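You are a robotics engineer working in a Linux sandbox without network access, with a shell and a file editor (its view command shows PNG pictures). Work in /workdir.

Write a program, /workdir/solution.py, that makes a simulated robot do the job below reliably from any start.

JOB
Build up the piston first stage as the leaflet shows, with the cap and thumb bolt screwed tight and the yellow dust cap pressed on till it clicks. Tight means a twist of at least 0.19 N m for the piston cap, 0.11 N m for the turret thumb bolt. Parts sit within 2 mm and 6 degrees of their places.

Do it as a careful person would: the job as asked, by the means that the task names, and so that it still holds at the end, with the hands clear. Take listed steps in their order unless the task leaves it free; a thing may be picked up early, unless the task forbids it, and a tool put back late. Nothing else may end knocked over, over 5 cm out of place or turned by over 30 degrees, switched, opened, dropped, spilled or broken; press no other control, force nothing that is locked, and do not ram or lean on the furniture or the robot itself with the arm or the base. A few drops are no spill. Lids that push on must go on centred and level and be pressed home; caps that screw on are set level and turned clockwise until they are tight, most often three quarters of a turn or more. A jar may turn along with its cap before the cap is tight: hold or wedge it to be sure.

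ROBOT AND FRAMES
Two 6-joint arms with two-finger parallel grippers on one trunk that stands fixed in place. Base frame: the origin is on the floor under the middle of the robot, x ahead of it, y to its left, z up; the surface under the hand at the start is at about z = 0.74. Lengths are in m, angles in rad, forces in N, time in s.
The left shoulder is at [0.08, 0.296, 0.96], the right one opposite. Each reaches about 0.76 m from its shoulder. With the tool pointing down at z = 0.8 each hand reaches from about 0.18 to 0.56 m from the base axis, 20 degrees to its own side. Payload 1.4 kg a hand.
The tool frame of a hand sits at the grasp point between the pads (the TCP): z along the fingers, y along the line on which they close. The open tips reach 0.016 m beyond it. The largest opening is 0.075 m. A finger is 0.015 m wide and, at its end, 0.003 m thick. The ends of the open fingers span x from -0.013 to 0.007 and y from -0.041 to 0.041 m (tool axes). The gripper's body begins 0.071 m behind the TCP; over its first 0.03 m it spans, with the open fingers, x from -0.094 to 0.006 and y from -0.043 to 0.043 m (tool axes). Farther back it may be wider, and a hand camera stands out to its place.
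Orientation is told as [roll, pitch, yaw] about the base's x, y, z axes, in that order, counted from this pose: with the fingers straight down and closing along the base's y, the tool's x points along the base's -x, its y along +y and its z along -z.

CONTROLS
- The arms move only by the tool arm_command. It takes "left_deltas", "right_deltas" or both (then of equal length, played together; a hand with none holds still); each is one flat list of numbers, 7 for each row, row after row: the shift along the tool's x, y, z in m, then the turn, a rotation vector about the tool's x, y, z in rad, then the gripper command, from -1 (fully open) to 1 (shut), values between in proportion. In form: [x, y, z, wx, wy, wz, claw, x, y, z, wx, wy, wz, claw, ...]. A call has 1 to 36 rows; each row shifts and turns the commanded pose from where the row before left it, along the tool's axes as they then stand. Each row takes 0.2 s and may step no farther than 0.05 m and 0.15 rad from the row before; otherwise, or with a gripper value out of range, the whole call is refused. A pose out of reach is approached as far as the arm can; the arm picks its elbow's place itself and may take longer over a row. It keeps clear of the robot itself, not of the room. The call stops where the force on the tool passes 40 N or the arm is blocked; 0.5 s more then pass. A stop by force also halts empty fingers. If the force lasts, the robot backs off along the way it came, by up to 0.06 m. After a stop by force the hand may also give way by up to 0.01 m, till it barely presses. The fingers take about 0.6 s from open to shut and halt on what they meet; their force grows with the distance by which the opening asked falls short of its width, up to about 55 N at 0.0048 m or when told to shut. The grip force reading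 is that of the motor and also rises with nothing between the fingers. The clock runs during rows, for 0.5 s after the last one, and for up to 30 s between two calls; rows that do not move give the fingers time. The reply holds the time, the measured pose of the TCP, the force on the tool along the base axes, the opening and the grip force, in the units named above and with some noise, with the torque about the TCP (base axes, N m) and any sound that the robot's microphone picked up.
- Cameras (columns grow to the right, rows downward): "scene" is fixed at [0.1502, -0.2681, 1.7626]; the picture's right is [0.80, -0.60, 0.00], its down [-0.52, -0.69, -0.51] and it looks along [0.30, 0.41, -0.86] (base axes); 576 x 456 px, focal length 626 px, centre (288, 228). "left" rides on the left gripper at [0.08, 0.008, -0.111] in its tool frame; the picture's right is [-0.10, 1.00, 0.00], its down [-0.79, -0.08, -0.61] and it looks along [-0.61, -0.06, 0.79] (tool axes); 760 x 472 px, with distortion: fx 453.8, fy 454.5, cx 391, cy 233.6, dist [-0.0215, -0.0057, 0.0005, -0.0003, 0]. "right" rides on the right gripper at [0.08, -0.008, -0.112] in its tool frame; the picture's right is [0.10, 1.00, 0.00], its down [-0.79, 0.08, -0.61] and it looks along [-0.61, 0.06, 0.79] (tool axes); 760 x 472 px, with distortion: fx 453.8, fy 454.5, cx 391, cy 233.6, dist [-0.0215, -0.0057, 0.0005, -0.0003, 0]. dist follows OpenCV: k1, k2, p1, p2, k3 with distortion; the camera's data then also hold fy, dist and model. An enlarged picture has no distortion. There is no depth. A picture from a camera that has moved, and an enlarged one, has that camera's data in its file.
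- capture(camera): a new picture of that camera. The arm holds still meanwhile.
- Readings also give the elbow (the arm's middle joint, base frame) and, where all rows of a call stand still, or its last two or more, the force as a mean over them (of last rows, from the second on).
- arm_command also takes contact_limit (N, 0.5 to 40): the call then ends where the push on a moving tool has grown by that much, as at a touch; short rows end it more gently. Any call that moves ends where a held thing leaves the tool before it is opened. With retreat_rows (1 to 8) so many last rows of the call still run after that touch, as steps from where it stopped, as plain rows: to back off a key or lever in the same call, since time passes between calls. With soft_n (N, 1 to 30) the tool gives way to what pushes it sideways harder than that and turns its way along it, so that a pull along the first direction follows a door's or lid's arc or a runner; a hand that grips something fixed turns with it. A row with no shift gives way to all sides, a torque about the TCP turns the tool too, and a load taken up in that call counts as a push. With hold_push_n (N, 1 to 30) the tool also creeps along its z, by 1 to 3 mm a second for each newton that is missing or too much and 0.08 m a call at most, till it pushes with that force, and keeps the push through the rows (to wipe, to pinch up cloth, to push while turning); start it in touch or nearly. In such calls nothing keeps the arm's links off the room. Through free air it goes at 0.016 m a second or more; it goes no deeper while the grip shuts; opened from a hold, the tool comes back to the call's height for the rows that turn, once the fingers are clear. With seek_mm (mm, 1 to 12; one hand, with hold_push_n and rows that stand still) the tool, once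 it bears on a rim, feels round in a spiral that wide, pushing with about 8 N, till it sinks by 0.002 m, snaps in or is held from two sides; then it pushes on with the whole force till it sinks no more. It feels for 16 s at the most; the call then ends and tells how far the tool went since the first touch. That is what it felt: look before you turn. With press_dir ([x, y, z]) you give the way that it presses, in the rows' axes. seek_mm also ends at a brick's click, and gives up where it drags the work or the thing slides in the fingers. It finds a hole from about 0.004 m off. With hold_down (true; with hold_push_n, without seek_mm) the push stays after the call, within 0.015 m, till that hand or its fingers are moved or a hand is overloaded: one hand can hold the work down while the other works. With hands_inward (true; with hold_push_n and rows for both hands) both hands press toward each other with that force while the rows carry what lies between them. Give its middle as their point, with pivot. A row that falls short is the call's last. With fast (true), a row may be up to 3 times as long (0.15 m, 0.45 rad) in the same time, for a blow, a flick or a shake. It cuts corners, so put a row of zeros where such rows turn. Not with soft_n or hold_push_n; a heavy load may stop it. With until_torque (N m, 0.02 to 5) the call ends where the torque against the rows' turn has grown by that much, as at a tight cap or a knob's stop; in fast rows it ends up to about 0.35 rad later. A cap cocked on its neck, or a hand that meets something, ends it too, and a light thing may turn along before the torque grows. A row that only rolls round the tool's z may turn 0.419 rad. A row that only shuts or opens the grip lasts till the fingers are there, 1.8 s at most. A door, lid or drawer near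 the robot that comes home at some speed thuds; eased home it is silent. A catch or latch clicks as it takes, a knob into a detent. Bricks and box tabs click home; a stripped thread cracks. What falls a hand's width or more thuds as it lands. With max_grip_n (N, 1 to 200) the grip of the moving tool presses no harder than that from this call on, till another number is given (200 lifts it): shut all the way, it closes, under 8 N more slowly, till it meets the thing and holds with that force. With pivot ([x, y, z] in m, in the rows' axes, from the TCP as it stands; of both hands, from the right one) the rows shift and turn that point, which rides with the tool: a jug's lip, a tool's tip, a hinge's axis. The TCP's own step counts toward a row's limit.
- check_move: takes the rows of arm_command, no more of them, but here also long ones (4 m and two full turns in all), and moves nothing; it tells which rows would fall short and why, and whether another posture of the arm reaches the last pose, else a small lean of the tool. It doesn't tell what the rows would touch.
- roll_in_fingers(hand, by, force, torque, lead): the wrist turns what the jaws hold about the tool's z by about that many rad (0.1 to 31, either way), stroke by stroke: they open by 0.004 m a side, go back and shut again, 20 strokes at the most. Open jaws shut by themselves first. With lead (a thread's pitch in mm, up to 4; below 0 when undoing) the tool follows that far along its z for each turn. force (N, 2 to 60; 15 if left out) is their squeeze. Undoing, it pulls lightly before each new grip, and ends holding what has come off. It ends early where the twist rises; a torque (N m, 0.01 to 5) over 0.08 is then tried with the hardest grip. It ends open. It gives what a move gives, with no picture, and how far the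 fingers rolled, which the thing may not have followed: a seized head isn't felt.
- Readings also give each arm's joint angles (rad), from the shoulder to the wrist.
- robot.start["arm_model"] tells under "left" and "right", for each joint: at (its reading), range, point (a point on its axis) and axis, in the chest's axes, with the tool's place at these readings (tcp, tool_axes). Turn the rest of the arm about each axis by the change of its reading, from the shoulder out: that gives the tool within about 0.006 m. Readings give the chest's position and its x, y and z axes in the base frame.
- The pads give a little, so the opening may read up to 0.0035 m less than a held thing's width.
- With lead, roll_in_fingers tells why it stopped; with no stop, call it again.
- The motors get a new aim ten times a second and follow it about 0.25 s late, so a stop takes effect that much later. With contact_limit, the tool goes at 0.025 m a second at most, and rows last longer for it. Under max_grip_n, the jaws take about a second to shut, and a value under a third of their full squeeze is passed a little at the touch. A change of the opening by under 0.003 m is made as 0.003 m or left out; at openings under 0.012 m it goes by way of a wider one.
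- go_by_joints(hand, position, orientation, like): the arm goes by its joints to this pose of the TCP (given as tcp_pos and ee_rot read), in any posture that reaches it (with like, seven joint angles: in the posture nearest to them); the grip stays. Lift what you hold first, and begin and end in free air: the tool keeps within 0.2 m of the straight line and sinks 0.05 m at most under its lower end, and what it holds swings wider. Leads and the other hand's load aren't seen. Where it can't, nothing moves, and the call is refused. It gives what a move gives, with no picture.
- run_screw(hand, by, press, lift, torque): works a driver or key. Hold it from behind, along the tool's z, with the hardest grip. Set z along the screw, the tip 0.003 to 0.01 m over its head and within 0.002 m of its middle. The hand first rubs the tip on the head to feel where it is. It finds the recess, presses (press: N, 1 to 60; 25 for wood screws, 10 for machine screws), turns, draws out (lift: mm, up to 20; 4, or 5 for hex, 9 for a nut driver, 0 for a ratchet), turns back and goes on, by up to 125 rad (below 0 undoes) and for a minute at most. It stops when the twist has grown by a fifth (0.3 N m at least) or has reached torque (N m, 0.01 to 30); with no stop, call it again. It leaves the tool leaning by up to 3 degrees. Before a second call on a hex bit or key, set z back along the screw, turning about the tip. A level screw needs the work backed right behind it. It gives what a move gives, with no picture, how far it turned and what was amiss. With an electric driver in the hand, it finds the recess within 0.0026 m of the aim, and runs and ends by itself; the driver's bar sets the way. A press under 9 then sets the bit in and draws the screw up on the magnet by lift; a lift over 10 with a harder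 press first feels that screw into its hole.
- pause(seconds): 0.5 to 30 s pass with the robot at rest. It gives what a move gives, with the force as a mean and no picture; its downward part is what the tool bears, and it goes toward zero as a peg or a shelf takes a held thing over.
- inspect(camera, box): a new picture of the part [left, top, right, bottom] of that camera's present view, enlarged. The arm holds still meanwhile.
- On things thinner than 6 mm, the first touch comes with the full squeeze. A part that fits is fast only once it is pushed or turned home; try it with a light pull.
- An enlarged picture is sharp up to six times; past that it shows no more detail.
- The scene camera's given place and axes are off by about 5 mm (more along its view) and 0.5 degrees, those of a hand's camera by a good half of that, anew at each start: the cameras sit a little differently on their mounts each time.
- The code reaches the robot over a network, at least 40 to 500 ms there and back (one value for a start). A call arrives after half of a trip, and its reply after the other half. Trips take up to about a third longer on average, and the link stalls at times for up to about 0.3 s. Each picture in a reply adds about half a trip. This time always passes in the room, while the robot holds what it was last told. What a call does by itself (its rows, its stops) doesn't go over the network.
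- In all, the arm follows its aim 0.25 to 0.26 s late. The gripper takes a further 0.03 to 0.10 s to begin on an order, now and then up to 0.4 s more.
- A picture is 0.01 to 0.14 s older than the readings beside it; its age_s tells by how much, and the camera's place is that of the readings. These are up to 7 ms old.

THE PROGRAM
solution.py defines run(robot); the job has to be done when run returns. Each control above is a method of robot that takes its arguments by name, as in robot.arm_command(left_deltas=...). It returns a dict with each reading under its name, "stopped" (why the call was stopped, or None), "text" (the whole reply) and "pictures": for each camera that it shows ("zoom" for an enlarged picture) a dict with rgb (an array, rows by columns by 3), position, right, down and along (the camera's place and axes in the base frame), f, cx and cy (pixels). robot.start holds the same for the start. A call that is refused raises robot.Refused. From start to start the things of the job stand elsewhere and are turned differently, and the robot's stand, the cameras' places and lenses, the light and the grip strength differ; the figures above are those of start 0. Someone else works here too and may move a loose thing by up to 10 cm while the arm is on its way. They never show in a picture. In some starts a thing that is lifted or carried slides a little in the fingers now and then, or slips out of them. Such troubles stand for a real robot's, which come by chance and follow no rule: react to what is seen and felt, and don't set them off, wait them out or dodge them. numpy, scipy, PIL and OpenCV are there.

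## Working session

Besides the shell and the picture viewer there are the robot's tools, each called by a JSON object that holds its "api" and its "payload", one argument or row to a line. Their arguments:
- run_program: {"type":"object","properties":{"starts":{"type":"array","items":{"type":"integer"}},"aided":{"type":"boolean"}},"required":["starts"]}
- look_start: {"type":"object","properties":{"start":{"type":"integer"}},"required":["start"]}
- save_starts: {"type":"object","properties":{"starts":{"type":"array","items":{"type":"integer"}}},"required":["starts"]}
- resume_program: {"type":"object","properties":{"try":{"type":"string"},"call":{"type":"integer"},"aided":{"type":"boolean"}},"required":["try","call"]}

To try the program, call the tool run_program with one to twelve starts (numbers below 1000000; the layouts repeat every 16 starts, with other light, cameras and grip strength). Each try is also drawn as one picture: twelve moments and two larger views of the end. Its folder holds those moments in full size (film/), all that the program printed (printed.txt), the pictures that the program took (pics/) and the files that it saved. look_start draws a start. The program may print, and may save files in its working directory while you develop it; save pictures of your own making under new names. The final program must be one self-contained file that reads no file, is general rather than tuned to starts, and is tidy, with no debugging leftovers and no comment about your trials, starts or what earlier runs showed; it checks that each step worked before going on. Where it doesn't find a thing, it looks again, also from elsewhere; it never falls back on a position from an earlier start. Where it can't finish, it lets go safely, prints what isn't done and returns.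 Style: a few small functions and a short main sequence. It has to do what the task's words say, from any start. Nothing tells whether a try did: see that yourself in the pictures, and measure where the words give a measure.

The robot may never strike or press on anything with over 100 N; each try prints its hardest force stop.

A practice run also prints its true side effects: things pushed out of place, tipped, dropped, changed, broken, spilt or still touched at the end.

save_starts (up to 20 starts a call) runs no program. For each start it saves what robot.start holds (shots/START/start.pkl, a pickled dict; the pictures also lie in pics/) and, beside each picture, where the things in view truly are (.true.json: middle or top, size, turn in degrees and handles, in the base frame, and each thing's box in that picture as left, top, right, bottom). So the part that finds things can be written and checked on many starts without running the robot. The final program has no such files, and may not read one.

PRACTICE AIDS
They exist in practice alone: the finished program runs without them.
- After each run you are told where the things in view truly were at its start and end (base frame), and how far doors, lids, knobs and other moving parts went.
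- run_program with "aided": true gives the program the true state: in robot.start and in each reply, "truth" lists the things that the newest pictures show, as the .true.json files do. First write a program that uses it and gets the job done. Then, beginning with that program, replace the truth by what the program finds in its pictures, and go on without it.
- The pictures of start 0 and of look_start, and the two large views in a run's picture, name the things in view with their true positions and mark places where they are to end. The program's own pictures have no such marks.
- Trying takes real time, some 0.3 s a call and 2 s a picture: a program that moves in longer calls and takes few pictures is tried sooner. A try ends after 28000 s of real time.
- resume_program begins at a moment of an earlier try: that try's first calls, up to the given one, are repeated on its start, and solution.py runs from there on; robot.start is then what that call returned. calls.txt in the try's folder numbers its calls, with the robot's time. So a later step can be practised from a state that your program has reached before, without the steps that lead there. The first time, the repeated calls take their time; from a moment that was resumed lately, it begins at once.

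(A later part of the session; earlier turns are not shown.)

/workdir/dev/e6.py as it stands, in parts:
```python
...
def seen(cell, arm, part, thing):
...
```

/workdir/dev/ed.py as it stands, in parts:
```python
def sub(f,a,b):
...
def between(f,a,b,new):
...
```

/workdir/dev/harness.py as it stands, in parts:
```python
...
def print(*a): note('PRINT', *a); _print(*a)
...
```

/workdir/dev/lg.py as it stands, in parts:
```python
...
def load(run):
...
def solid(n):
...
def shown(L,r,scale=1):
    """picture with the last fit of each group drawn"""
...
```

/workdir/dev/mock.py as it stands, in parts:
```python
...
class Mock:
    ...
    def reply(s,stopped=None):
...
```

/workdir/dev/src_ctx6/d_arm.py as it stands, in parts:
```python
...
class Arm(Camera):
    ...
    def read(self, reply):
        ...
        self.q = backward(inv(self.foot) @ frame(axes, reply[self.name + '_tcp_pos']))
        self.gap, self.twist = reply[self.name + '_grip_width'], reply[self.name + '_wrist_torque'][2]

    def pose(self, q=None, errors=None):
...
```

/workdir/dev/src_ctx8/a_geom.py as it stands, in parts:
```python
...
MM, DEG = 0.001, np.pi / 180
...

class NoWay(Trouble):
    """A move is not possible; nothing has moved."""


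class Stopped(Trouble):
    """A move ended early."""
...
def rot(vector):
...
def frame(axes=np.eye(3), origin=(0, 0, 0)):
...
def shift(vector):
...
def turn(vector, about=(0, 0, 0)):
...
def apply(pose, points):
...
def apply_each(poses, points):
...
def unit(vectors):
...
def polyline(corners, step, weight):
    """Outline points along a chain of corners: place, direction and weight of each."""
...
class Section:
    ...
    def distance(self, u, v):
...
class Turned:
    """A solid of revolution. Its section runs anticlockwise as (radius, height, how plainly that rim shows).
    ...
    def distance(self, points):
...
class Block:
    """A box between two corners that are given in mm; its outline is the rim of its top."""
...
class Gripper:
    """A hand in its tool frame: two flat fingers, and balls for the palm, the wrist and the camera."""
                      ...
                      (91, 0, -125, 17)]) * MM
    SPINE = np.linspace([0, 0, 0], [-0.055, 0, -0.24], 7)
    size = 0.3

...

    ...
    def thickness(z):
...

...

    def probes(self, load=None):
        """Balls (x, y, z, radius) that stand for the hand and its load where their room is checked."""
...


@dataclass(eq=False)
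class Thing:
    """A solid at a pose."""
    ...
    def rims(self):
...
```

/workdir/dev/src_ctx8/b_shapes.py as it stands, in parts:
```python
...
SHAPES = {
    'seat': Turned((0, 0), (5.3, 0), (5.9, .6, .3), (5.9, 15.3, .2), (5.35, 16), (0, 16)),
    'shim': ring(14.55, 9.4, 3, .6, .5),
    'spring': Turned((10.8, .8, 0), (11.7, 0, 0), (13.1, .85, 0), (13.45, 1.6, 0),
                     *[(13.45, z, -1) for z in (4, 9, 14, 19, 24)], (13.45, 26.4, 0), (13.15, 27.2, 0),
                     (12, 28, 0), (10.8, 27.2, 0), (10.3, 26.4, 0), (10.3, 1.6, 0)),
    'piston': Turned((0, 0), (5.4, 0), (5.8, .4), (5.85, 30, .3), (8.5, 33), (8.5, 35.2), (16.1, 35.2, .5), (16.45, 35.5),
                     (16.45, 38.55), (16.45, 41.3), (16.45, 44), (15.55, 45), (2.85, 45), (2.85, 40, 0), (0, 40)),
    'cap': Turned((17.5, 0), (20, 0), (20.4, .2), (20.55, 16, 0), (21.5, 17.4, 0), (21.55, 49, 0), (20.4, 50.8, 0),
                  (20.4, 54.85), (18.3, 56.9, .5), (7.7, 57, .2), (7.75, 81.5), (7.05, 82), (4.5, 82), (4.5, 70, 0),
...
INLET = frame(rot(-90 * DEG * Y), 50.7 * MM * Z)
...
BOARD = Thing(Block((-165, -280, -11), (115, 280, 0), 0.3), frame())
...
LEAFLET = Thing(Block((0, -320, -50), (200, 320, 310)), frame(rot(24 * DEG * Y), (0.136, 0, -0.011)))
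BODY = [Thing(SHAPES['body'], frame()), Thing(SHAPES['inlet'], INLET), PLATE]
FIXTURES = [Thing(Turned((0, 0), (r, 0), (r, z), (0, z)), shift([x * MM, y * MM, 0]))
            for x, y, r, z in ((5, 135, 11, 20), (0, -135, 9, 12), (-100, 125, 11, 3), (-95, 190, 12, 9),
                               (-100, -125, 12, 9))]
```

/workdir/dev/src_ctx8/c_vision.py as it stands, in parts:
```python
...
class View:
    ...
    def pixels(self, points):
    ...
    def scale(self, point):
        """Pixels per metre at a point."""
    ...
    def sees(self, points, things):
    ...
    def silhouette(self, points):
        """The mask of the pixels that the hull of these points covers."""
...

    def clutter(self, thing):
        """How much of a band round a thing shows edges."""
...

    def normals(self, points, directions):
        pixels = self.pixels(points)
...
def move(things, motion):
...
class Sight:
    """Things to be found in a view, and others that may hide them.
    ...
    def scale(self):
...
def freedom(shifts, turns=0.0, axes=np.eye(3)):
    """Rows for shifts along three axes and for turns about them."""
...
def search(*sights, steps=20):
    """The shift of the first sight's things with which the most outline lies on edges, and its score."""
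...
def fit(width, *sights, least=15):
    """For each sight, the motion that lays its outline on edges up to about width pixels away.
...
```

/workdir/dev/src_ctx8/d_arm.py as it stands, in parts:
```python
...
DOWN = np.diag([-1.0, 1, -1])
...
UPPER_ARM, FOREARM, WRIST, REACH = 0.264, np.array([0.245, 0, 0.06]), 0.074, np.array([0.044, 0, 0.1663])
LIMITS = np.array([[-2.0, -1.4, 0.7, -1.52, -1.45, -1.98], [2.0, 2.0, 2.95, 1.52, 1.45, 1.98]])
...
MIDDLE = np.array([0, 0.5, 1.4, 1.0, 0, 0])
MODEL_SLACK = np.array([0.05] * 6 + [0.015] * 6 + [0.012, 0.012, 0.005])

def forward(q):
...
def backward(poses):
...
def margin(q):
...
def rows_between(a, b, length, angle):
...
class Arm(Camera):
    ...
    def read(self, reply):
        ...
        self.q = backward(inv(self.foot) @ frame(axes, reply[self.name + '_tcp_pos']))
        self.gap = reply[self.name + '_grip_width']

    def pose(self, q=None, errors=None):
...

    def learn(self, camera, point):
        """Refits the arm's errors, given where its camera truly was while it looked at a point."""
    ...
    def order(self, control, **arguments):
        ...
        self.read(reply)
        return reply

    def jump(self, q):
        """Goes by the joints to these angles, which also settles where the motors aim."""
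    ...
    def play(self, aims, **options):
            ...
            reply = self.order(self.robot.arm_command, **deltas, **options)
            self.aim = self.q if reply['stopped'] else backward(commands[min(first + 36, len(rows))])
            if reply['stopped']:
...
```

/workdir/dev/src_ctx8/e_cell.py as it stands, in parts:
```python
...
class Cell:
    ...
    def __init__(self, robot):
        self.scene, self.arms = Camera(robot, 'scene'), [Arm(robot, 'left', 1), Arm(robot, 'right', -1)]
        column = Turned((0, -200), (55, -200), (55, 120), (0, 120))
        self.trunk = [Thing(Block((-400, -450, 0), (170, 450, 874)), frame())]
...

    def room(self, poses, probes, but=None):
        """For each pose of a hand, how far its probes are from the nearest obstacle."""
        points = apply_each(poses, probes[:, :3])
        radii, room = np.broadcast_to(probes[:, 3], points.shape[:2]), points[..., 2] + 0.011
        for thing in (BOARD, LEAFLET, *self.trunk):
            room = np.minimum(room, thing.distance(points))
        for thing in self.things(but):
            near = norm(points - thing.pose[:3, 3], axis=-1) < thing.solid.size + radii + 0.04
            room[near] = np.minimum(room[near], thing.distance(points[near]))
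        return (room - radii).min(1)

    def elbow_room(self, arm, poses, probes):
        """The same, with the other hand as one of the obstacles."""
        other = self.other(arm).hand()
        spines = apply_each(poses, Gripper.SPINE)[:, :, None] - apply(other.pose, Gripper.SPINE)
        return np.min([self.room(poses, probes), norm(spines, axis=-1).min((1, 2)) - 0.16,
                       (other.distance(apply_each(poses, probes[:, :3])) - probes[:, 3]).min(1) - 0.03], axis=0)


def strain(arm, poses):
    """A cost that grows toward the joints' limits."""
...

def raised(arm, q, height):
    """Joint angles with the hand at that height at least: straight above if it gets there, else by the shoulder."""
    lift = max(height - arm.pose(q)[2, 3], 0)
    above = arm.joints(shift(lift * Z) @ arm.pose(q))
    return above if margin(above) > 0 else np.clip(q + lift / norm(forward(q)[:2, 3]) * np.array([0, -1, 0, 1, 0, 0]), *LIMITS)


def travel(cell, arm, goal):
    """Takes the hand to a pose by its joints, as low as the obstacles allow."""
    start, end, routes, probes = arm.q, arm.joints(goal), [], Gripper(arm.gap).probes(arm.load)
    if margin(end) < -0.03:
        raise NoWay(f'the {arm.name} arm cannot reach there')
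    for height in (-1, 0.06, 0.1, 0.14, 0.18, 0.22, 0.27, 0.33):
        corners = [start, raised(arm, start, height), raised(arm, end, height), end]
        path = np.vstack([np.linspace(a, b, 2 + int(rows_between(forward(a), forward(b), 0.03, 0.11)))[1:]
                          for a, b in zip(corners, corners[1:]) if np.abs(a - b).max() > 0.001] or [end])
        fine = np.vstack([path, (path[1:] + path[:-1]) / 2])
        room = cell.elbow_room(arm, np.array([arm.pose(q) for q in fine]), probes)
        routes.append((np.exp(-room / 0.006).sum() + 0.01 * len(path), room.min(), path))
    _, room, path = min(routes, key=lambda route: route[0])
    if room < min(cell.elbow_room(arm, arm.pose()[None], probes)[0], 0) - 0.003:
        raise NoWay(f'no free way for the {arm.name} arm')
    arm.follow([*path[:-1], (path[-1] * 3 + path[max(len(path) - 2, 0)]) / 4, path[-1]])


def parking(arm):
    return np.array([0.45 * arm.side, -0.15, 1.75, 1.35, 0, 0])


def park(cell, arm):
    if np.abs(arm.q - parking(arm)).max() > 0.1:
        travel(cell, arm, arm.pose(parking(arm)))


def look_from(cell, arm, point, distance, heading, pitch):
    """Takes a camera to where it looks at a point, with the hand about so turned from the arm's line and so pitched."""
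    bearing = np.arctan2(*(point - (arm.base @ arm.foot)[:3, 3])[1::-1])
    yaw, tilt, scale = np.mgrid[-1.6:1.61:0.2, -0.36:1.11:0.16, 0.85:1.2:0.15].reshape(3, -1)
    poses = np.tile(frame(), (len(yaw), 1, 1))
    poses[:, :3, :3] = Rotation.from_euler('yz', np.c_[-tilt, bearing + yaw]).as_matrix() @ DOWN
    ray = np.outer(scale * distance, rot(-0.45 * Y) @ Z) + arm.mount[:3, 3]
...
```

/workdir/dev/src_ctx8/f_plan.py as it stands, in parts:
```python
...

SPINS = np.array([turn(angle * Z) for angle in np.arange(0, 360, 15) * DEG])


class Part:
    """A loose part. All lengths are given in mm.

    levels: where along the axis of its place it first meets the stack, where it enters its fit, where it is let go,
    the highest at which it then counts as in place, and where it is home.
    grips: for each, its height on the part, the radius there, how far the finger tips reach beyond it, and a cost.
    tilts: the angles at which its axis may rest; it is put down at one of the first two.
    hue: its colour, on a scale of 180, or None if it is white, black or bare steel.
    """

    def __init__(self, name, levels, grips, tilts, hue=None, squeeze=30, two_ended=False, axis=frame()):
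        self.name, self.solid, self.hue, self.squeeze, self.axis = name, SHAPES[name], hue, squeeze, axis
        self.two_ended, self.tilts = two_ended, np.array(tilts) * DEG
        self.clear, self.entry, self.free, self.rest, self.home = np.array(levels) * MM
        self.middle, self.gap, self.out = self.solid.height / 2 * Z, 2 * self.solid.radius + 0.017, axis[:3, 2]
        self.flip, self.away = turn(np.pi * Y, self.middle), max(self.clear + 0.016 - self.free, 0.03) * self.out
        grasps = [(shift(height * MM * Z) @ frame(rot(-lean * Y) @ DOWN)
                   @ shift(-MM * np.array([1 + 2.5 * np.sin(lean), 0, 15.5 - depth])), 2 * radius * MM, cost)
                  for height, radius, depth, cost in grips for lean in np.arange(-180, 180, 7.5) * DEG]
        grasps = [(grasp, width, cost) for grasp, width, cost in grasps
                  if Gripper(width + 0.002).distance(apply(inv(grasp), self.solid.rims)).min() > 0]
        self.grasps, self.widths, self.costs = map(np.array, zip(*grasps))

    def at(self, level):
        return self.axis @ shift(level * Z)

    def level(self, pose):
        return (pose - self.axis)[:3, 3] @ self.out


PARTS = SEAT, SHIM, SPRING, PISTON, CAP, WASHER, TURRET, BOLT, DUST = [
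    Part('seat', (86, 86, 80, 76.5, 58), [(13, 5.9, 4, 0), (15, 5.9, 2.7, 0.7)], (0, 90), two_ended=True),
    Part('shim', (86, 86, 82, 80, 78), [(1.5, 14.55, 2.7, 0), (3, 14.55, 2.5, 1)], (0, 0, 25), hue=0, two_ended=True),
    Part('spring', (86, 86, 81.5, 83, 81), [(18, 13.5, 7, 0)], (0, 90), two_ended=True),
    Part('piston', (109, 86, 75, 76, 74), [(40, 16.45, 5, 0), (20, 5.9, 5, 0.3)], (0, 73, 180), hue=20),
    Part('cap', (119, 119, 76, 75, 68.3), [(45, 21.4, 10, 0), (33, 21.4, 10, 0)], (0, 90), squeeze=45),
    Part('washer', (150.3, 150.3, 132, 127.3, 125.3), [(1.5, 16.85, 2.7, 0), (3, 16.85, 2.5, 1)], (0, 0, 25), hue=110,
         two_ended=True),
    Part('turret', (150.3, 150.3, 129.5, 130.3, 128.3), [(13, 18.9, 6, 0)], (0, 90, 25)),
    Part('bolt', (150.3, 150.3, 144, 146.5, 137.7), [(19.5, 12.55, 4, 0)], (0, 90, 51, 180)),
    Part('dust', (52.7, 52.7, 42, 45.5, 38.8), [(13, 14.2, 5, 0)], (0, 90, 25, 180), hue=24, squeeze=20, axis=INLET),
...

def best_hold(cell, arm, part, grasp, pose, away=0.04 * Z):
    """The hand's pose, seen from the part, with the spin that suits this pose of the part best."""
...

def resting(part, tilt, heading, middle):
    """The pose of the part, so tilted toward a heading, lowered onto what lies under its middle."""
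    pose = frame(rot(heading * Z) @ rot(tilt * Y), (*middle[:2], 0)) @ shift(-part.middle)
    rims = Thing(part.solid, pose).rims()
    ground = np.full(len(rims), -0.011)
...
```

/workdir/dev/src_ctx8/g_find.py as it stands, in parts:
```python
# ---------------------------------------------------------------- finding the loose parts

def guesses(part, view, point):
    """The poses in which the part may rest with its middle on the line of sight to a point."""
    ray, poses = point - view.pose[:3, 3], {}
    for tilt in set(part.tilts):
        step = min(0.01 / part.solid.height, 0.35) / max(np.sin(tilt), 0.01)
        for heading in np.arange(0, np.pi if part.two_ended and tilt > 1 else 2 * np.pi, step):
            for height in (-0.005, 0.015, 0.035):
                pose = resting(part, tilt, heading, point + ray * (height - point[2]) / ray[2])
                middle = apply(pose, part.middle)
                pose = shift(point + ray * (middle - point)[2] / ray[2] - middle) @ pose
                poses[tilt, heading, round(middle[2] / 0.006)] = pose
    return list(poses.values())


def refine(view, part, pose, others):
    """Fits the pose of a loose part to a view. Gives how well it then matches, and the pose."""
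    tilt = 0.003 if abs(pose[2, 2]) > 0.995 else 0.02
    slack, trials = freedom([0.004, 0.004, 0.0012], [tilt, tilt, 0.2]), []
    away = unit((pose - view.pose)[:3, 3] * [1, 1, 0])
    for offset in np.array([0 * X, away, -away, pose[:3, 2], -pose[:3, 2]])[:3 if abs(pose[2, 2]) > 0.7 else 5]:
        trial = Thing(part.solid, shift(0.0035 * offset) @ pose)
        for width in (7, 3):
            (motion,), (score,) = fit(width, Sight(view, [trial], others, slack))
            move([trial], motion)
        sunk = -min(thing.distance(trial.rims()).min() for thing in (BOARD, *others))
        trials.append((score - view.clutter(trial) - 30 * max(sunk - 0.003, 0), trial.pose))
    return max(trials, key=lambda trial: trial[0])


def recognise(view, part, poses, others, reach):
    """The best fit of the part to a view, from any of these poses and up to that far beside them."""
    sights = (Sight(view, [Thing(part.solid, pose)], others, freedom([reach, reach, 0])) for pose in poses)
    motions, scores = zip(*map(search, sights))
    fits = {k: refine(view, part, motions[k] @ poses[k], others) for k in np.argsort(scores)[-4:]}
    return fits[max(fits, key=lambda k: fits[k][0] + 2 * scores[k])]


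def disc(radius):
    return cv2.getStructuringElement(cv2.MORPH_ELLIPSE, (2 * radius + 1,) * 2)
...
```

```bash
cd /workdir/dev; cat > p1.py <<'E'
from ed import *
# --- geometry
sub('a_geom.py','''class NoWay(Trouble):''','''class Lost(Exception):
    """A part is nowhere to be found."""


class NoWay(Trouble):''')
sub('a_geom.py','''    SPINE = np.linspace([0, 0, 0], [-0.055, 0, -0.24], 7)
''','''    SIGHT_LINE = np.array([(60, 0, -83, 10)]) * MM
''')
between('a_geom.py','    def probes(self, load=None):','@dataclass(eq=False)','''    def finger(self, side):
        """Points round the rims of a finger."""
        rim = np.insert(self.SIDE[[5, 4, 3, 2, 1, 0, 8, 7]], 1, 0, axis=1) * MM
        x, _, z = np.vstack([rim, polyline(rim, 9 * MM, 0)[:, :3]]).T
        return np.vstack([np.c_[x, side * (self.gap / 2 + depth), z] for depth in (0 * z, self.thickness(z))])

    def probes(self, load=None):
        """Balls (x, y, z, radius) that stand for the hand and its load where their room is checked."""
        points = np.vstack([self.finger(1), self.finger(-1)] + ([load.rims()[::2]] if load else []))
        balls = np.vstack([np.insert(points, 3, 0, axis=1), self.BALLS, self.SIGHT_LINE])
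        balls[:, 3] += 0.03 * np.hypot(balls[:, 0], balls[:, 2] - 0.016)
        return balls


''')
sub('b_shapes.py','''    'piston': Turned((0, 0), (5.4, 0), (5.8, .4), (5.85, 30, .3), (8.5, 33), (8.5, 35.2), (16.1, 35.2, .5), (16.45, 35.5),
                     (16.45, 38.55), (16.45, 41.3), (16.45, 44), (15.55, 45), (2.85, 45), (2.85, 40, 0), (0, 40)),''',
'''    'piston': Turned((0, 0), (5.4, 0), (5.8, .4), (5.85, 30, .3), (8.5, 33), (8.5, 35.2), (16.1, 35.2, .5),
                     (16.45, 35.5), (16.45, 38.55), (16.45, 41.3), (16.45, 44), (15.55, 45), (2.85, 45),
                     (2.85, 40, 0), (0, 40)),''')
# --- vision
between('c_vision.py','    def clutter(self, thing):','    def normals(self','''    def regions(self, thing):
        """The pixels well within a thing's silhouette, those of a band round it, and how many make 2 mm there."""
        gap, inside = 0.002 * self.scale(thing.pose[:3, 3]), self.silhouette(thing.rims())
        depth = cv2.distanceTransform(inside, cv2.DIST_L2, 3) - cv2.distanceTransform(1 - inside, cv2.DIST_L2, 3)
        return depth > 0.7 * gap, np.abs(depth + 1.2 * gap + 2) < 0.8 * gap, gap

    def clutter(self, band):
        """How much of a band of pixels shows edges."""
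        power = np.maximum(np.sqrt(sum((slope[band] ** 2).sum(1) for slope in self.slopes)) - 2, 0)
        return (power / (power + 3)).mean()

    def surface(self, core, band, gap):
        """How bright the core is against the band, and how grainy it is."""
        grey = self.rgb.mean(2, dtype=np.float32) + 1
        fine, coarse = (cv2.GaussianBlur(grey, (0, 0), share * gap) for share in (0.15, 0.6))
        return np.array([np.median(grey[core]) / np.percentile(grey[band], 70),
                         10 * np.median(np.abs(fine - coarse)[core]) / grey[core].mean()])

''')
# --- arms
sub('d_arm.py','''MODEL_SLACK = ''','''BONES = np.array([np.interp(np.r_[0:2:0.2, 2:4.1:1 / 3], range(5), joint) for joint in np.eye(5)]).T
GIRTHS = BONES @ [0.1, 0.1, 0.085, 0.08, 0.08]
MODEL_SLACK = ''')
sub('d_arm.py','''        self.gap = reply[self.name + '_grip_width']
''','''        self.gap, self.twist = reply[self.name + '_grip_width'], reply[self.name + '_wrist_torque'][2]
''')
sub('d_arm.py','''    def learn(self, camera, point):''','''    def skeleton(self, poses):
        """For each pose of the hand, points along the arm from the shoulder to the finger tips."""
        q = self.joints(poses)
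        turns = np.exp(-1j * np.cumsum(q[:, 1:4] - [0, np.pi / 2, np.pi / 2], 1))
        flat = np.cumsum(np.insert(turns * [UPPER_ARM * 1j, FOREARM @ [1, 0, 1j], -WRIST * 1j], 0, 0.02, axis=1), 1)
        joints = np.stack([flat.real * np.cos(q[:, :1]), flat.real * np.sin(q[:, :1]), flat.imag], -1)
        return BONES @ np.concatenate([apply(self.base @ self.foot, joints), poses[:, None, :3, 3]], 1)

    def learn(self, camera, point):''')
between('d_arm.py','''            self.aim = self.q if reply['stopped']''','''        return reply

    def lag(''','''            if reply['stopped'] or 'out of reach' in reply['text']:
                self.aim = self.q
                with suppress(NoWay):
                    self.jump(self.q)
                raise Stopped(reply['stopped'] or f'the {self.name} arm fell short')
            self.aim = backward(commands[min(first + 36, len(rows))])
''')
# --- cell
sub('e_cell.py','Turned((0, -200), (55, -200), (55, 120), (0, 120))','Turned((0, -200), (68, -200), (68, 120), (0, 120))')
between('e_cell.py','    def room(self, poses','def strain(','''    def room(self, poses, probes, but=None):
        """For each obstacle and each pose of a hand, how far apart they are. Loose parts get a wider berth."""
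        points, radii = apply_each(poses, probes[:, :3]), probes[:, 3]
        gaps = [points[..., 2] + 0.011] + [thing.distance(points) for thing in (BOARD, LEAFLET, *self.trunk)]
        for thing in self.things(but):
            near = norm(points - thing.pose[:3, 3], axis=-1) < thing.solid.size + radii + 0.04
            gaps.append(np.ones(near.shape))
            gaps[-1][near] = thing.distance(points[near]) - 0.003 * (thing in self.loose.values())
        return (np.array(gaps) - radii).min(2)

    def elbow_room(self, arm, poses, probes):
        """For each pose of a hand, how far it is from the nearest obstacle, or its arm from the other one."""
        other = self.other(arm)
        apart = norm(arm.skeleton(poses)[:, :, None] - other.skeleton(other.pose()[None]), axis=-1)
        between_hands = (other.hand().distance(apply_each(poses, probes[:, :3])) - probes[:, 3]).min(1)
        return np.min([*self.room(poses, probes), (apart - GIRTHS - GIRTHS[:, None]).min((1, 2)),
                       between_hands - 0.03], axis=0)


''')
between('e_cell.py','def raised(','def look_from(','''def raised(arm, q, height):
    """Joint angles with the hand at that height at least: straight above if it gets there, else by the shoulder."""
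    lift = max(height - arm.pose(q)[2, 3], 0)
    above = arm.joints(shift(lift * Z) @ arm.pose(q))
    if margin(above) > 0:
        return above
    return np.clip(q + lift / norm(forward(q)[:2, 3]) * np.array([0, -1, 0, 1, 0, 0]), *LIMITS)


def travel(cell, arm, goal):
    """Takes the hand to a pose by its joints, as low as the obstacles allow."""
    start, end, routes, probes = arm.q, arm.joints(goal), [], Gripper(arm.gap).probes(arm.load)
    if margin(end) < -0.03:
        raise NoWay(f'the {arm.name} arm cannot reach there')
    for height in (-1, 0.06, 0.1, 0.14, 0.18, 0.22, 0.27, 0.33):
        corners = [start, raised(arm, start, height), raised(arm, end, height), end]
        path = np.vstack([np.linspace(a, b, 2 + int(rows_between(forward(a), forward(b), 0.03, 0.11)))[1:]
                          for a, b in zip(corners, corners[1:]) if np.abs(a - b).max() > 0.001] or [end])
        fine = np.vstack([path, (path[1:] + path[:-1]) / 2])
        room = cell.elbow_room(arm, np.array([arm.pose(q) for q in fine]), probes)
        routes.append((np.exp(-room / 0.006).sum() + 0.01 * len(path), room.min(), path))
    _, room, path = min(routes, key=lambda route: route[0])
    if room < min(cell.elbow_room(arm, arm.pose()[None], probes)[0], 0) - 0.004:
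        raise NoWay(f'no free way for the {arm.name} arm')
    arm.follow([*path[:-1], (path[-1] * 3 + path[max(len(path) - 2, 0)]) / 4, path[-1]])


def parking(arm):
    return np.array([0.45 * arm.side, -0.15, 1.75, 1.35, 0, 0])


def park(cell, arm):
    """Takes an arm out of the way. Where it is hemmed in, the other one gives way, or it first goes straight up."""
    if np.abs(arm.q - parking(arm)).max() < 0.1:
        return
    for mover in (arm, cell.other(arm), arm):
        with suppress(NoWay):
            travel(cell, mover, mover.pose(parking(mover)))
            if mover is arm:
                break
    else:
        arm.follow(np.linspace(arm.q, raised(arm, arm.q, arm.pose()[2, 3] + 0.04), 5))
        travel(cell, arm, arm.pose(parking(arm)))
    arm.jump(parking(arm))


''')
E
python3 p1.py; cat src/e_cell.py | sed -n 1,60p | head -5
```

```text
# ---------------------------------------------------------------- the work place

class Cell:
    """The robot, and what is known about the things round it."""
```

```bash
cd /workdir/dev; cat > p2.py <<'E'
from ed import *
between('f_plan.py','class Part:','def best_hold(','''class Part:
    """A loose part. All lengths are given in mm.

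    levels: where along the axis of its place it first meets the stack, where it enters its fit, where it is let go,
    the highest at which it then counts as in place, and where it is home.
    grips: for each, its height on the part, the radius there, how far the finger tips reach beyond it, and a cost.
    tilts: the angles at which its axis may rest; it is put down at one of the first two.
    hue: its colour, on a scale of 180, or None if it is white, black or bare steel.
    tone, grain: the range of its brightness against its surroundings, and that of its surface's grain.
    thread: in how many turns, of 1 mm each, it is home, and the twist (N m) that makes it tight.
    """

    def __init__(self, name, levels, grips, tilts, hue=None, tone=(0, 9), grain=(0, 9), squeeze=30, two_ended=False,
                 thread=None, axis=frame()):
        self.name, self.solid, self.hue, self.looks = name, SHAPES[name], hue, np.transpose([tone, grain])
        self.squeeze, self.two_ended, self.thread, self.axis = squeeze, two_ended, thread, axis
        self.tilts, self.out, self.gap = np.array(tilts) * DEG, axis[:3, 2], 2 * self.solid.radius + 0.017
        self.clear, self.entry, self.free, self.rest, self.home = np.array(levels) * MM
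        wide = self.solid.corners[self.solid.corners[:, 0] > 0.85 * self.solid.radius, 1]
        self.middle, self.bulk = self.solid.height / 2 * Z, (wide.min() + wide.max()) / 2 * Z
        self.flip, self.away = turn(np.pi * Y, self.middle), max(self.clear + 0.016 - self.free, 0.03) * self.out
        grasps = [(shift(height * MM * Z) @ frame(rot(-lean * Y) @ DOWN)
                   @ shift(-MM * np.array([1 + 2.5 * np.sin(lean), 0, 15.5 - depth])), 2 * radius * MM, cost)
                  for height, radius, depth, cost in grips for lean in np.arange(-180, 180, 7.5) * DEG]
        grasps = [(grasp, width, cost) for grasp, width, cost in grasps
                  if Gripper(width + 0.002).distance(apply(inv(grasp), self.solid.rims)).min() > 0]
        self.grasps, self.widths, self.costs = map(np.array, zip(*grasps))

    def at(self, level):
        return self.axis @ shift(level * Z)

    def level(self, pose):
        return (pose - self.axis)[:3, 3] @ self.out

    def has_colour(self, pixels):
        """Whether enough of these pixels have the part's colour."""
        hue, saturation, _ = cv2.cvtColor(pixels[None], cv2.COLOR_RGB2HSV)[0].T.astype(int)
        if self.hue is None:
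            return (saturation > VIVID).mean() < 0.3
        return ((saturation > VIVID) & (np.abs((hue - self.hue + 90) % 180 - 90) < 8)).mean() > 0.1


PARTS = SEAT, SHIM, SPRING, PISTON, CAP, WASHER, TURRET, BOLT, DUST = [
    Part('seat', (86, 86, 80, 76.5, 58), [(13, 5.9, 4, 0), (15, 5.9, 2.7, 0.7)], (0, 90), tone=(0.75, 9),
         grain=(0, 0.4), two_ended=True),
    Part('shim', (86, 86, 82, 80, 78), [(1.5, 14.55, 2.7, 0), (3, 14.55, 2.5, 1)], (0, 0, 25), hue=0, two_ended=True),
    Part('spring', (86, 86, 81.5, 83, 81), [(18, 13.5, 7, 0)], (0, 90), tone=(0.3, 9), grain=(0.8, 9), two_ended=True),
    Part('piston', (109, 86, 75, 76, 74), [(40, 16.45, 5, 0), (20, 5.9, 5, 0.3)], (0, 73, 180), hue=20),
    Part('cap', (119, 119, 76, 75, 68.2), [(45, 21.4, 10, 0), (33, 21.4, 10, 0)], (0, 90), tone=(0.3, 9),
         grain=(0.13, 9), squeeze=45, thread=(3.9, 0.19)),
    Part('washer', (150.3, 150.3, 132, 127.3, 125.3), [(1.5, 16.85, 2.7, 0), (3, 16.85, 2.5, 1)], (0, 0, 25), hue=110,
         two_ended=True),
    Part('turret', (150.3, 150.3, 129.5, 130.3, 128.3), [(13, 18.9, 6, 0)], (0, 90, 25), tone=(0.45, 9),
         grain=(0, 0.45)),
    Part('bolt', (150.3, 150.3, 144, 146.5, 138.3), [(19.5, 12.55, 4, 0)], (0, 90, 51, 180), tone=(0, 0.55),
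         grain=(0, 0.6), thread=(5.9, 0.11)),
    Part('dust', (52.7, 52.7, 42, 45.5, 38.8), [(13, 14.2, 5, 0)], (0, 90, 25, 180), hue=24, squeeze=20, axis=INLET),
]


def holds(cell, arm, part, grasps, pose, away=0.04 * Z):
    """For each spin about the axis of the part at a pose, and each of these grasps: the hand's pose and a cost."""
    poses = pose @ SPINS[:, None] @ grasps
    costs = strain(arm, poses) + strain(arm, shift(away) @ poses) + 0.6 * (1 + poses[..., 2, 2])
    probes = Gripper(part.gap).probes()
    costs[(poses[..., 2, :3] @ probes[:, :3].T + poses[..., 2, 3:] - probes[:, 3]).min(-1) < -0.012] = np.inf
    for offset in (0 * Z, away):
        left = np.isfinite(costs)
        room = cell.room(shift(offset) @ poses[left], probes, but=cell.loose.get(part))
        costs[left] += np.where(room > -0.007, np.exp(-room / 0.003) + 3 * (room < -0.0005), np.inf).sum(0)
    return poses, costs


''')
sub('f_plan.py','''SPINS = np.array([turn(angle * Z) for angle in np.arange(0, 360, 15) * DEG])
''','''SPINS = np.array([turn(angle * Z) for angle in np.arange(0, 360, 15) * DEG])
VIVID = 120
''')
between('f_plan.py','def resting(','    rims = Thing(part.solid, pose).rims()','''def resting(part, tilt, heading, spot, centre=None):
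    """The pose of the part, so tilted toward a heading, with its middle or another centre lowered over a spot."""
    centre = part.middle if centre is None else centre
    pose = frame(rot(heading * Z) @ rot(tilt * Y), (*spot[:2], 0)) @ shift(-centre)
''')
open('src/g_find.py','w').write('''# ---------------------------------------------------------------- finding the loose parts

STATIONS = [(-0.06, 0.2, 0), (-0.06, -0.17, 0), (0.04, -0.11, -0.7), (0.04, 0.11, -0.7), (-0.13, 0.06, -0.5),
            (-0.06, 0.33, 0.3), (-0.06, -0.3, 0.3), (-0.13, -0.06, -0.5), (0.07, 0.03, -1), (0.07, -0.03, -1)]
SURE, LIKELY = 0.36, 0.2


def guesses(part, view, point):
    """The poses in which the part may rest with its bulk on the line of sight to a point."""
    ray, poses = point - view.pose[:3, 3], {}
    for tilt in set(part.tilts):
        step = min(0.01 / part.solid.height, 0.35) / max(np.sin(tilt), 0.01)
        for heading in np.arange(0, np.pi if part.two_ended and tilt > 1 else 2 * np.pi, step):
            for height in (-0.005, 0.015, 0.035):
                pose = resting(part, tilt, heading, point + ray * (height - point[2]) / ray[2], part.bulk)
                bulk = apply(pose, part.bulk)
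                pose = shift(point + ray * (bulk - point)[2] / ray[2] - bulk) @ pose
                poses[tilt, heading, round(bulk[2] / 0.006)] = pose
    return list(poses.values())


def doubt(view, part, thing):
    """What speaks against a thing being the part: edges round it, another colour or surface, or little in view."""
    core, band, gap = view.regions(thing)
    if not (core.any() and band.any() and part.has_colour(view.rgb[core])):
        return 1
    surface, hidden = view.surface(core, band, gap), 1 - view.sees(thing.rims(), BODY).mean()
    return view.clutter(band) + np.abs(surface - np.clip(surface, *part.looks)).sum() + max(hidden - 0.2, 0)


def refine(view, part, pose, others):
    """Fits the pose of a loose part to a view. Gives how well it then matches, and the pose."""
    tilt, thing = 0.003 if abs(pose[2, 2]) > 0.995 else 0.02, Thing(part.solid, pose)
    for width in (7, 3):
        (motion,), (score,) = fit(width, Sight(view, [thing], others, freedom([0.004, 0.004, 0.002], [tilt, tilt, 0.2])))
        move([thing], motion)
    sunk = -min(other.distance(thing.rims()).min() for other in (BOARD, *others))
    return score + 0.12 * (part is SPRING) - doubt(view, part, thing) - 30 * max(sunk - 0.005, 0), thing.pose


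def recognise(view, part, poses, others, reach):
    """The best fit of the part to a view, from any of these poses and up to that far beside them."""
    sights = (Sight(view, [Thing(part.solid, pose)], others, freedom([reach, reach, 0.004])) for pose in poses)
    motions, scores = zip(*(search(sight, steps=10) for sight in sights))
    fits = {k: refine(view, part, motions[k] @ poses[k], others) for k in np.argsort(scores)[-3:]}
    score, pose = fits[max(fits, key=lambda k: fits[k][0] + 2 * scores[k])]
    ways = [unit((pose - view.pose)[:3, 3] * [1, 1, 0]), pose[:3, 2]][:1 if abs(pose[2, 2]) > 0.7 else 2]
    nudged = [refine(view, part, shift(step * way) @ pose, others)
              for way in ways for step in (-0.0035, 0.0035) if score > 0.05]
    return max([(score, pose), *nudged], key=lambda found: found[0])


def disc(radius):
    return cv2.getStructuringElement(cv2.MORPH_ELLIPSE, (2 * radius + 1,) * 2)


class Overview:
    """A wide view, laid flat on the board in cells of 2 mm, and the cells in which something stands."""

    PLACES = np.moveaxis(np.mgrid[-290:150:2, -420:480:2, 0:1][..., 0], 0, -1) * MM

    def __init__(self, view, platform):
        self.view, self.where = view, view.pixels(self.PLACES).astype(np.float32)
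        self.rgb = self.flat(cv2.GaussianBlur(view.rgb, (0, 0), 0.9))
        self.vivid = cv2.cvtColor(self.rgb, cv2.COLOR_RGB2HSV)[..., 1] > VIVID
        above_palm, rays = np.ones(view.size[::-1], np.uint8), view.pose[:3, 3] - self.PLACES
        above_palm[int(0.86 * view.size[1]):] = 0
        fingers = [apply(hand.pose, hand.solid.finger(side)) for hand in view.hands for side in (1, -1)]
        self.shown = (cv2.erode(self.flat(above_palm), disc(2)) > 0) & ~self.covered(fingers, 3)
        self.shown &= (norm(rays, axis=-1) < 0.5) & (platform.distance(self.PLACES + rays * 0.1 / rays[..., 2:]) > 0)
        edges = 0
        for axis, run in enumerate(((1, 35), (35, 1))):
            slope = norm(np.gradient(16 * np.sqrt(self.rgb + 8.0), axis=axis), axis=2) * self.shown
            lines = cv2.morphologyEx(cv2.dilate(slope, disc(1)), cv2.MORPH_OPEN, np.ones(run, np.uint8))
            edges = np.hypot(edges, np.maximum(slope - 1.5 * lines, 0))
        self.edges = edges > 5

    def flat(self, picture):
        return cv2.remap(picture, self.where, None, cv2.INTER_LINEAR)

    def covered(self, hulls, spare):
        """The cells behind the hulls of these sets of points, and so many round them."""
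        mask = np.max([self.view.silhouette(points) for points in hulls], axis=0)
        return cv2.dilate(self.flat(mask), disc(spare)) > 0

    def blobs(self, things):
        """For each cell, how deep (m) it lies within something that is none of these things."""
        known = self.covered([thing.rims() for thing in things], 3)
        known |= self.covered([thing.rims() for thing in FIXTURES], 2) & ~self.vivid
        mask = cv2.morphologyEx(np.uint8((self.edges | self.vivid) & self.shown & ~known), cv2.MORPH_CLOSE, disc(3))
        return cv2.distanceTransform(np.uint8(binary_fill_holes(mask)), cv2.DIST_L2, 3) * 0.002


def look_over(cell, arm, middle, hunches):
    """Looks closer at each unknown thing in the hand's view. hunches holds the best fit so far of each missing part."""
    overview, tried = Overview(cell.look(arm, middle, 1), cell.trunk[0]), 0
    while hunches:
        depths = overview.blobs([*cell.stack, *cell.loose.values()]) * (tried == 0)
        depth, point = depths.max(), Overview.PLACES[np.unravel_index(depths.argmax(), depths.shape)]
        if depth < 0.0065:
            break
        distances = norm(Overview.PLACES - point, axis=-1)
        tried = tried + (distances < depth + 0.012)
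        parts = [part for part in hunches if 0.6 * part.solid.radius < depth < 2 * part.solid.radius + 0.008
                 and part.has_colour(overview.rgb[distances < 0.014])]
        if parts:
            view = cell.look(arm, point, 0.06 + 2.5 * depth)
            fits = {part: recognise(view, part, guesses(part, view, point), cell.things(), 0.02) for part in parts}
            part = max(fits, key=lambda part: fits[part][0])
            hunches[part] = max(hunches[part], fits[part], key=lambda found: found[0])
            if hunches[part][0] > SURE:
                cell.loose[part] = Thing(part.solid, hunches.pop(part)[1])


def survey(cell, parts, stations=STATIONS):
    """Looks over the board and the table round it, from one station after another, till these parts are found."""
    hunches = dict.fromkeys(parts, (0, None))
    for x, y, heading in stations:
        arm, middle = cell.arms[int(y < 0)], np.array([x, y, 0])
        if hunches:
            with suppress(Trouble):
                park(cell, cell.other(arm))
                look_from(cell, arm, middle, 0.33, heading * arm.side, 0.15)
                look_over(cell, arm, middle, hunches)
    cell.loose.update({part: Thing(part.solid, pose) for part, (score, pose) in hunches.items() if score > LIKELY})


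''')
E
python3 p2.py; cat > t37.py <<'E'
# offline: new recognise on the survey blobs and on recheck views of run 020
from sv import *
import lib
out=[]
PLAT=lambda L,r:Thing(Block((-400,-450,0),(170,450,874)),r['base'])
for s in map(int,sys.argv[1:]):
    L=load(f'020_start{s}');T,B=labelled(L);last=None;t=time.time();nb=0
    for st,r,n,d in B:
        if st is not last: ov=Overview(view(L,st),PLAT(L,st));last=st;seen=set()
        dist=norm(Overview.PLACES-r['point'],axis=-1)
        if n in seen or not ov.shown[dist<0.002].any() or r['blob']<0.0065:
            if n and n not in seen: out.append(dict(s=s,n=r['n'],label=n,part=None,blob=r['blob']))
            continue
        if n: seen.add(n)
        v=view(L,r);nb+=1
        for p in PARTS:
            if p.has_colour(ov.rgb[dist<0.014]) and 0.6*p.solid.radius<r['blob']<2*p.solid.radius+0.008:
                sc,pose=recognise(v,p,guesses(p,v,r['point']),BODY+FIXTURES,0.02)
                out.append(dict(s=s,n=r['n'],label=n,part=p.name,score=sc,pose=pose,err=apply(pose,p.middle)-T[p.name][0],tilt=T[p.name][1],blob=r['blob']))
    print(s,nb,time.time()-t,flush=True)
pickle.dump(out,open(f'/tmp/sw_{sys.argv[1]}.pkl','wb'))
E
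(timeout 570 python3 t37.py 48 49 50 & timeout 570 python3 t37.py 51 52 53; wait)
```

```text
51 35 70.21460819244385
48 32 76.14626836776733
49 38 71.00802993774414
52 30 77.88820171356201
50 30 52.459585666656494
53 32 66.60361623764038
```

```bash
cd /workdir/dev; (timeout 570 python3 t37.py 54 55 56 & timeout 570 python3 t37.py 58 60 62; wait); cat > t38.py <<'E'
from sv import *
D=[d for f in glob.glob('/tmp/sw_*.pkl') for d in pickle.load(open(f,'rb'))]
print('skipped',[(d['s'],d['label'],round(float(d['blob'])*1000)) for d in D if d['part'] is None])
D=[d for d in D if d['part']]
for d in D:
    p=PART[d['part']];tilt=np.degrees(np.arccos(np.clip(d['pose'][2,2],-1,1)))
    dt=min(abs(tilt-d['tilt']),abs(180-tilt-d['tilt']) if p.two_ended else 999)
    d['ok']=norm(d['err'][:2])<0.014 and dt<20;d['near']=norm(d['err'][:2])<0.03
for p in PARTS:
    for name,sel in (('true',lambda d:d['ok']),('wrongpose',lambda d:not d['ok'] and d['near'] and d['score']>.15),('false',lambda d:not d['near'] and d['score']>.15)):
        A=[d for d in D if d['part']==p.name and sel(d)]
        if A: print('%-7s%-10s%3d'%(p.name,name,len(A)),np.percentile([d['score'] for d in A],[0,15,50,85,100]))
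# replay
for s in RUNS:
    found={};h={}
    for n in sorted({d['n'] for d in D if d['s']==s}):
        A=[d for d in D if d['s']==s and d['n']==n and d['part'] not in found and d['label'] not in found]
        if not A: continue
        b=max(A,key=lambda d:d['score'])
        if b['score']>h.get(b['part'],dict(score=0))['score']: h[b['part']]=b
        if b['score']>SURE: found[b['part']]=b
    print(s,[(p.name,'none' if p.name not in h else ('%.2f'%h[p.name]['score'],h[p.name]['ok'],h[p.name]['n'])) for p in PARTS if p.name not in found or not found[p.name]['ok']])
E
python3 t38.py
```

```text
58 37 81.2227840423584
54 36 83.95310664176941
60 29 59.89535903930664
55 31 74.45156455039978
56 29 60.89529824256897
62 41 107.49701404571533
skipped [(51, 'turret', 24), (51, 'turret', 16), (51, 'bolt', 16), (51, 'shim', 9), (51, 'bolt', 6), (51, 'piston', 21), (51, 'seat', 8), (51, 'bolt', 19), (51, 'shim', 18), (51, 'bolt', 18), (52, 'dust', 6), (52, 'piston', 10), (52, 'bolt', 17), (52, 'bolt', 15), (52, 'shim', 16), (52, 'seat', 10), (53, 'dust', 21), (53, 'dust', 12), (53, 'bolt', 17), (53, 'bolt', 16), (53, 'shim', 13), (53, 'cap', 27), (53, 'piston', 8), (53, 'shim', 18), (53, 'piston', 16), (53, 'piston', 15), (53, 'piston', 7), (54, 'turret', 18), (54, 'bolt', 17), (54, 'bolt', 17), (54, 'turret', 15), (54, 'seat', 13), (54, 'cap', 14), (54, 'cap', 12), (54, 'cap', 37), (54, 'piston', 23), (54, 'piston', 20), (54, 'shim', 18), (54, 'cap', 17), (55, 'washer', 22), (55, 'spring', 21), (55, 'spring', 16), (55, 'shim', 15), (55, 'spring', 15), (55, 'spring', 11), (55, 'shim', 18), (55, 'piston', 7), (56, 'washer', 19), (56, 'piston', 12), (56, 'spring', 9), (56, 'piston', 8), (56, 'cap', 31), (56, 'cap', 19), (56, 'shim', 17), (56, 'cap', 10), (56, 'cap', 25), (56, 'shim',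 18), (56, 'piston', 18), (56, 'cap', 15), (56, 'cap', 13), (56, 'cap', 11), (56, 'seat', 11), (48, 'dust', 19), (48, 'dust', 16), (48, 'piston', 18), (48, 'cap', 18), (48, 'shim', 16), (48, 'cap', 15), (48, 'cap', 10), (48, 'spring', 19), (48, 'spring', 17), (48, 'spring', 17), (48, 'bolt', 17), (48, 'bolt', 15), (48, 'bolt', 11), (48, 'cap', 49), (48, 'shim', 18), (48, 'cap', 15), (48, 'cap', 10), (49, 'turret', 25), (49, 'turret', 22), (49, 'bolt', 17), (49, 'shim', 15), (50, 'washer', 22), (50, 'turret', 15), (50, 'turret', 14), (50, 'turret', 10), (50, 'seat', 9), (50, 'seat', 8), (50, 'cap', 23), (50, 'cap', 18), (50, 'shim', 17), (50, 'piston', 15), (50, 'cap', 15), (50, 'cap', 13), (50, 'piston', 10), (50, 'cap', 10), (50, 'cap', 9), (58, 'turret', 20), (58, 'dust', 19), (58, 'bolt', 15), (58, 'dust', 14), (58, 'cap', 18), (58, 'cap', 18), (58, 'cap', 17), (58, 'shim', 11), (58, 'cap', 38), (58, 'cap', 24), (58, 'shim', 18), (60, 'bolt', 17), (60, 'bolt', 15), (60, 'piston', 17), (60, 'cap', 16), (60, 'piston', 13), (60, 'cap', 12), (60, 'cap', 11), (60, 'shim', 8), (60, 'cap', 7), (60, 'shim', 5), (60, 'shim', 16), (60, 'cap', 7), (62, 'piston', 23), (62, 'dust', 19), (62, 'bolt', 19), (62, 'cap', 9), (62, 'shim', 11)]
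seat   true       34 [0.29 0.35 0.52 0.59 0.69]
seat   wrongpose   2 [0.36 0.41 0.52 0.62 0.67]
seat   false      16 [0.16 0.18 0.2  0.31 0.38]
shim   true       24 [0.5  0.52 0.54 0.56 0.6 ]
spring true       43 [-0.17  0.48  0.56  0.63  0.68]
spring wrongpose   1 [0.21 0.21 0.21 0.21 0.21]
spring false       1 [0.22 0.22 0.22 0.22 0.22]
piston true       18 [0.26 0.64 0.71 0.74 0.75]
piston false       1 [0.15 0.15 0.15 0.15 0.15]
cap    true       33 [-0.02  0.31  0.42  0.51  0.56]
cap    wrongpose   2 [0.17 0.18 0.22 0.25 0.26]
cap    false       1 [0.16 0.16 0.16 0.16 0.16]
washer true       38 [0.37 0.48 0.53 0.57 0.64]
washer false       1 [0.16 0.16 0.16 0.16 0.16]
turret true       38 [0.29 0.4  0.49 0.54 0.62]
turret false      14 [0.16 0.17 0.18 0.25 0.42]
bolt   true       17 [0.32 0.39 0.51 0.58 0.59]
bolt   false       7 [0.16 0.17 0.19 0.21 0.22]
dust   true       39 [0.07 0.51 0.58 0.61 0.64]
dust   false       5 [0.15 0.16 0.17 0.18 0.18]
48 [('seat', ('0.35', np.True_, 79))]
49 [('bolt', ('0.19', np.False_, 40))]
50 []
51 [('spring', ('0.14', np.True_, 89))]
52 [('piston', 'none'), ('dust', ('0.03', np.False_, 49))]
53 [('piston', 'none'), ('bolt', ('0.16', np.False_, 57))]
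54 [('spring', 'none'), ('cap', ('0.28', np.True_, 29)), ('bolt', ('0.08', np.False_, 53))]
55 [('piston', 'none')]
56 [('bolt', ('0.21', np.False_, 36))]
58 [('turret', ('0.18', np.False_, 88))]
60 [('piston', 'none'), ('turret', ('0.29', np.True_, 77))]
62 []
```

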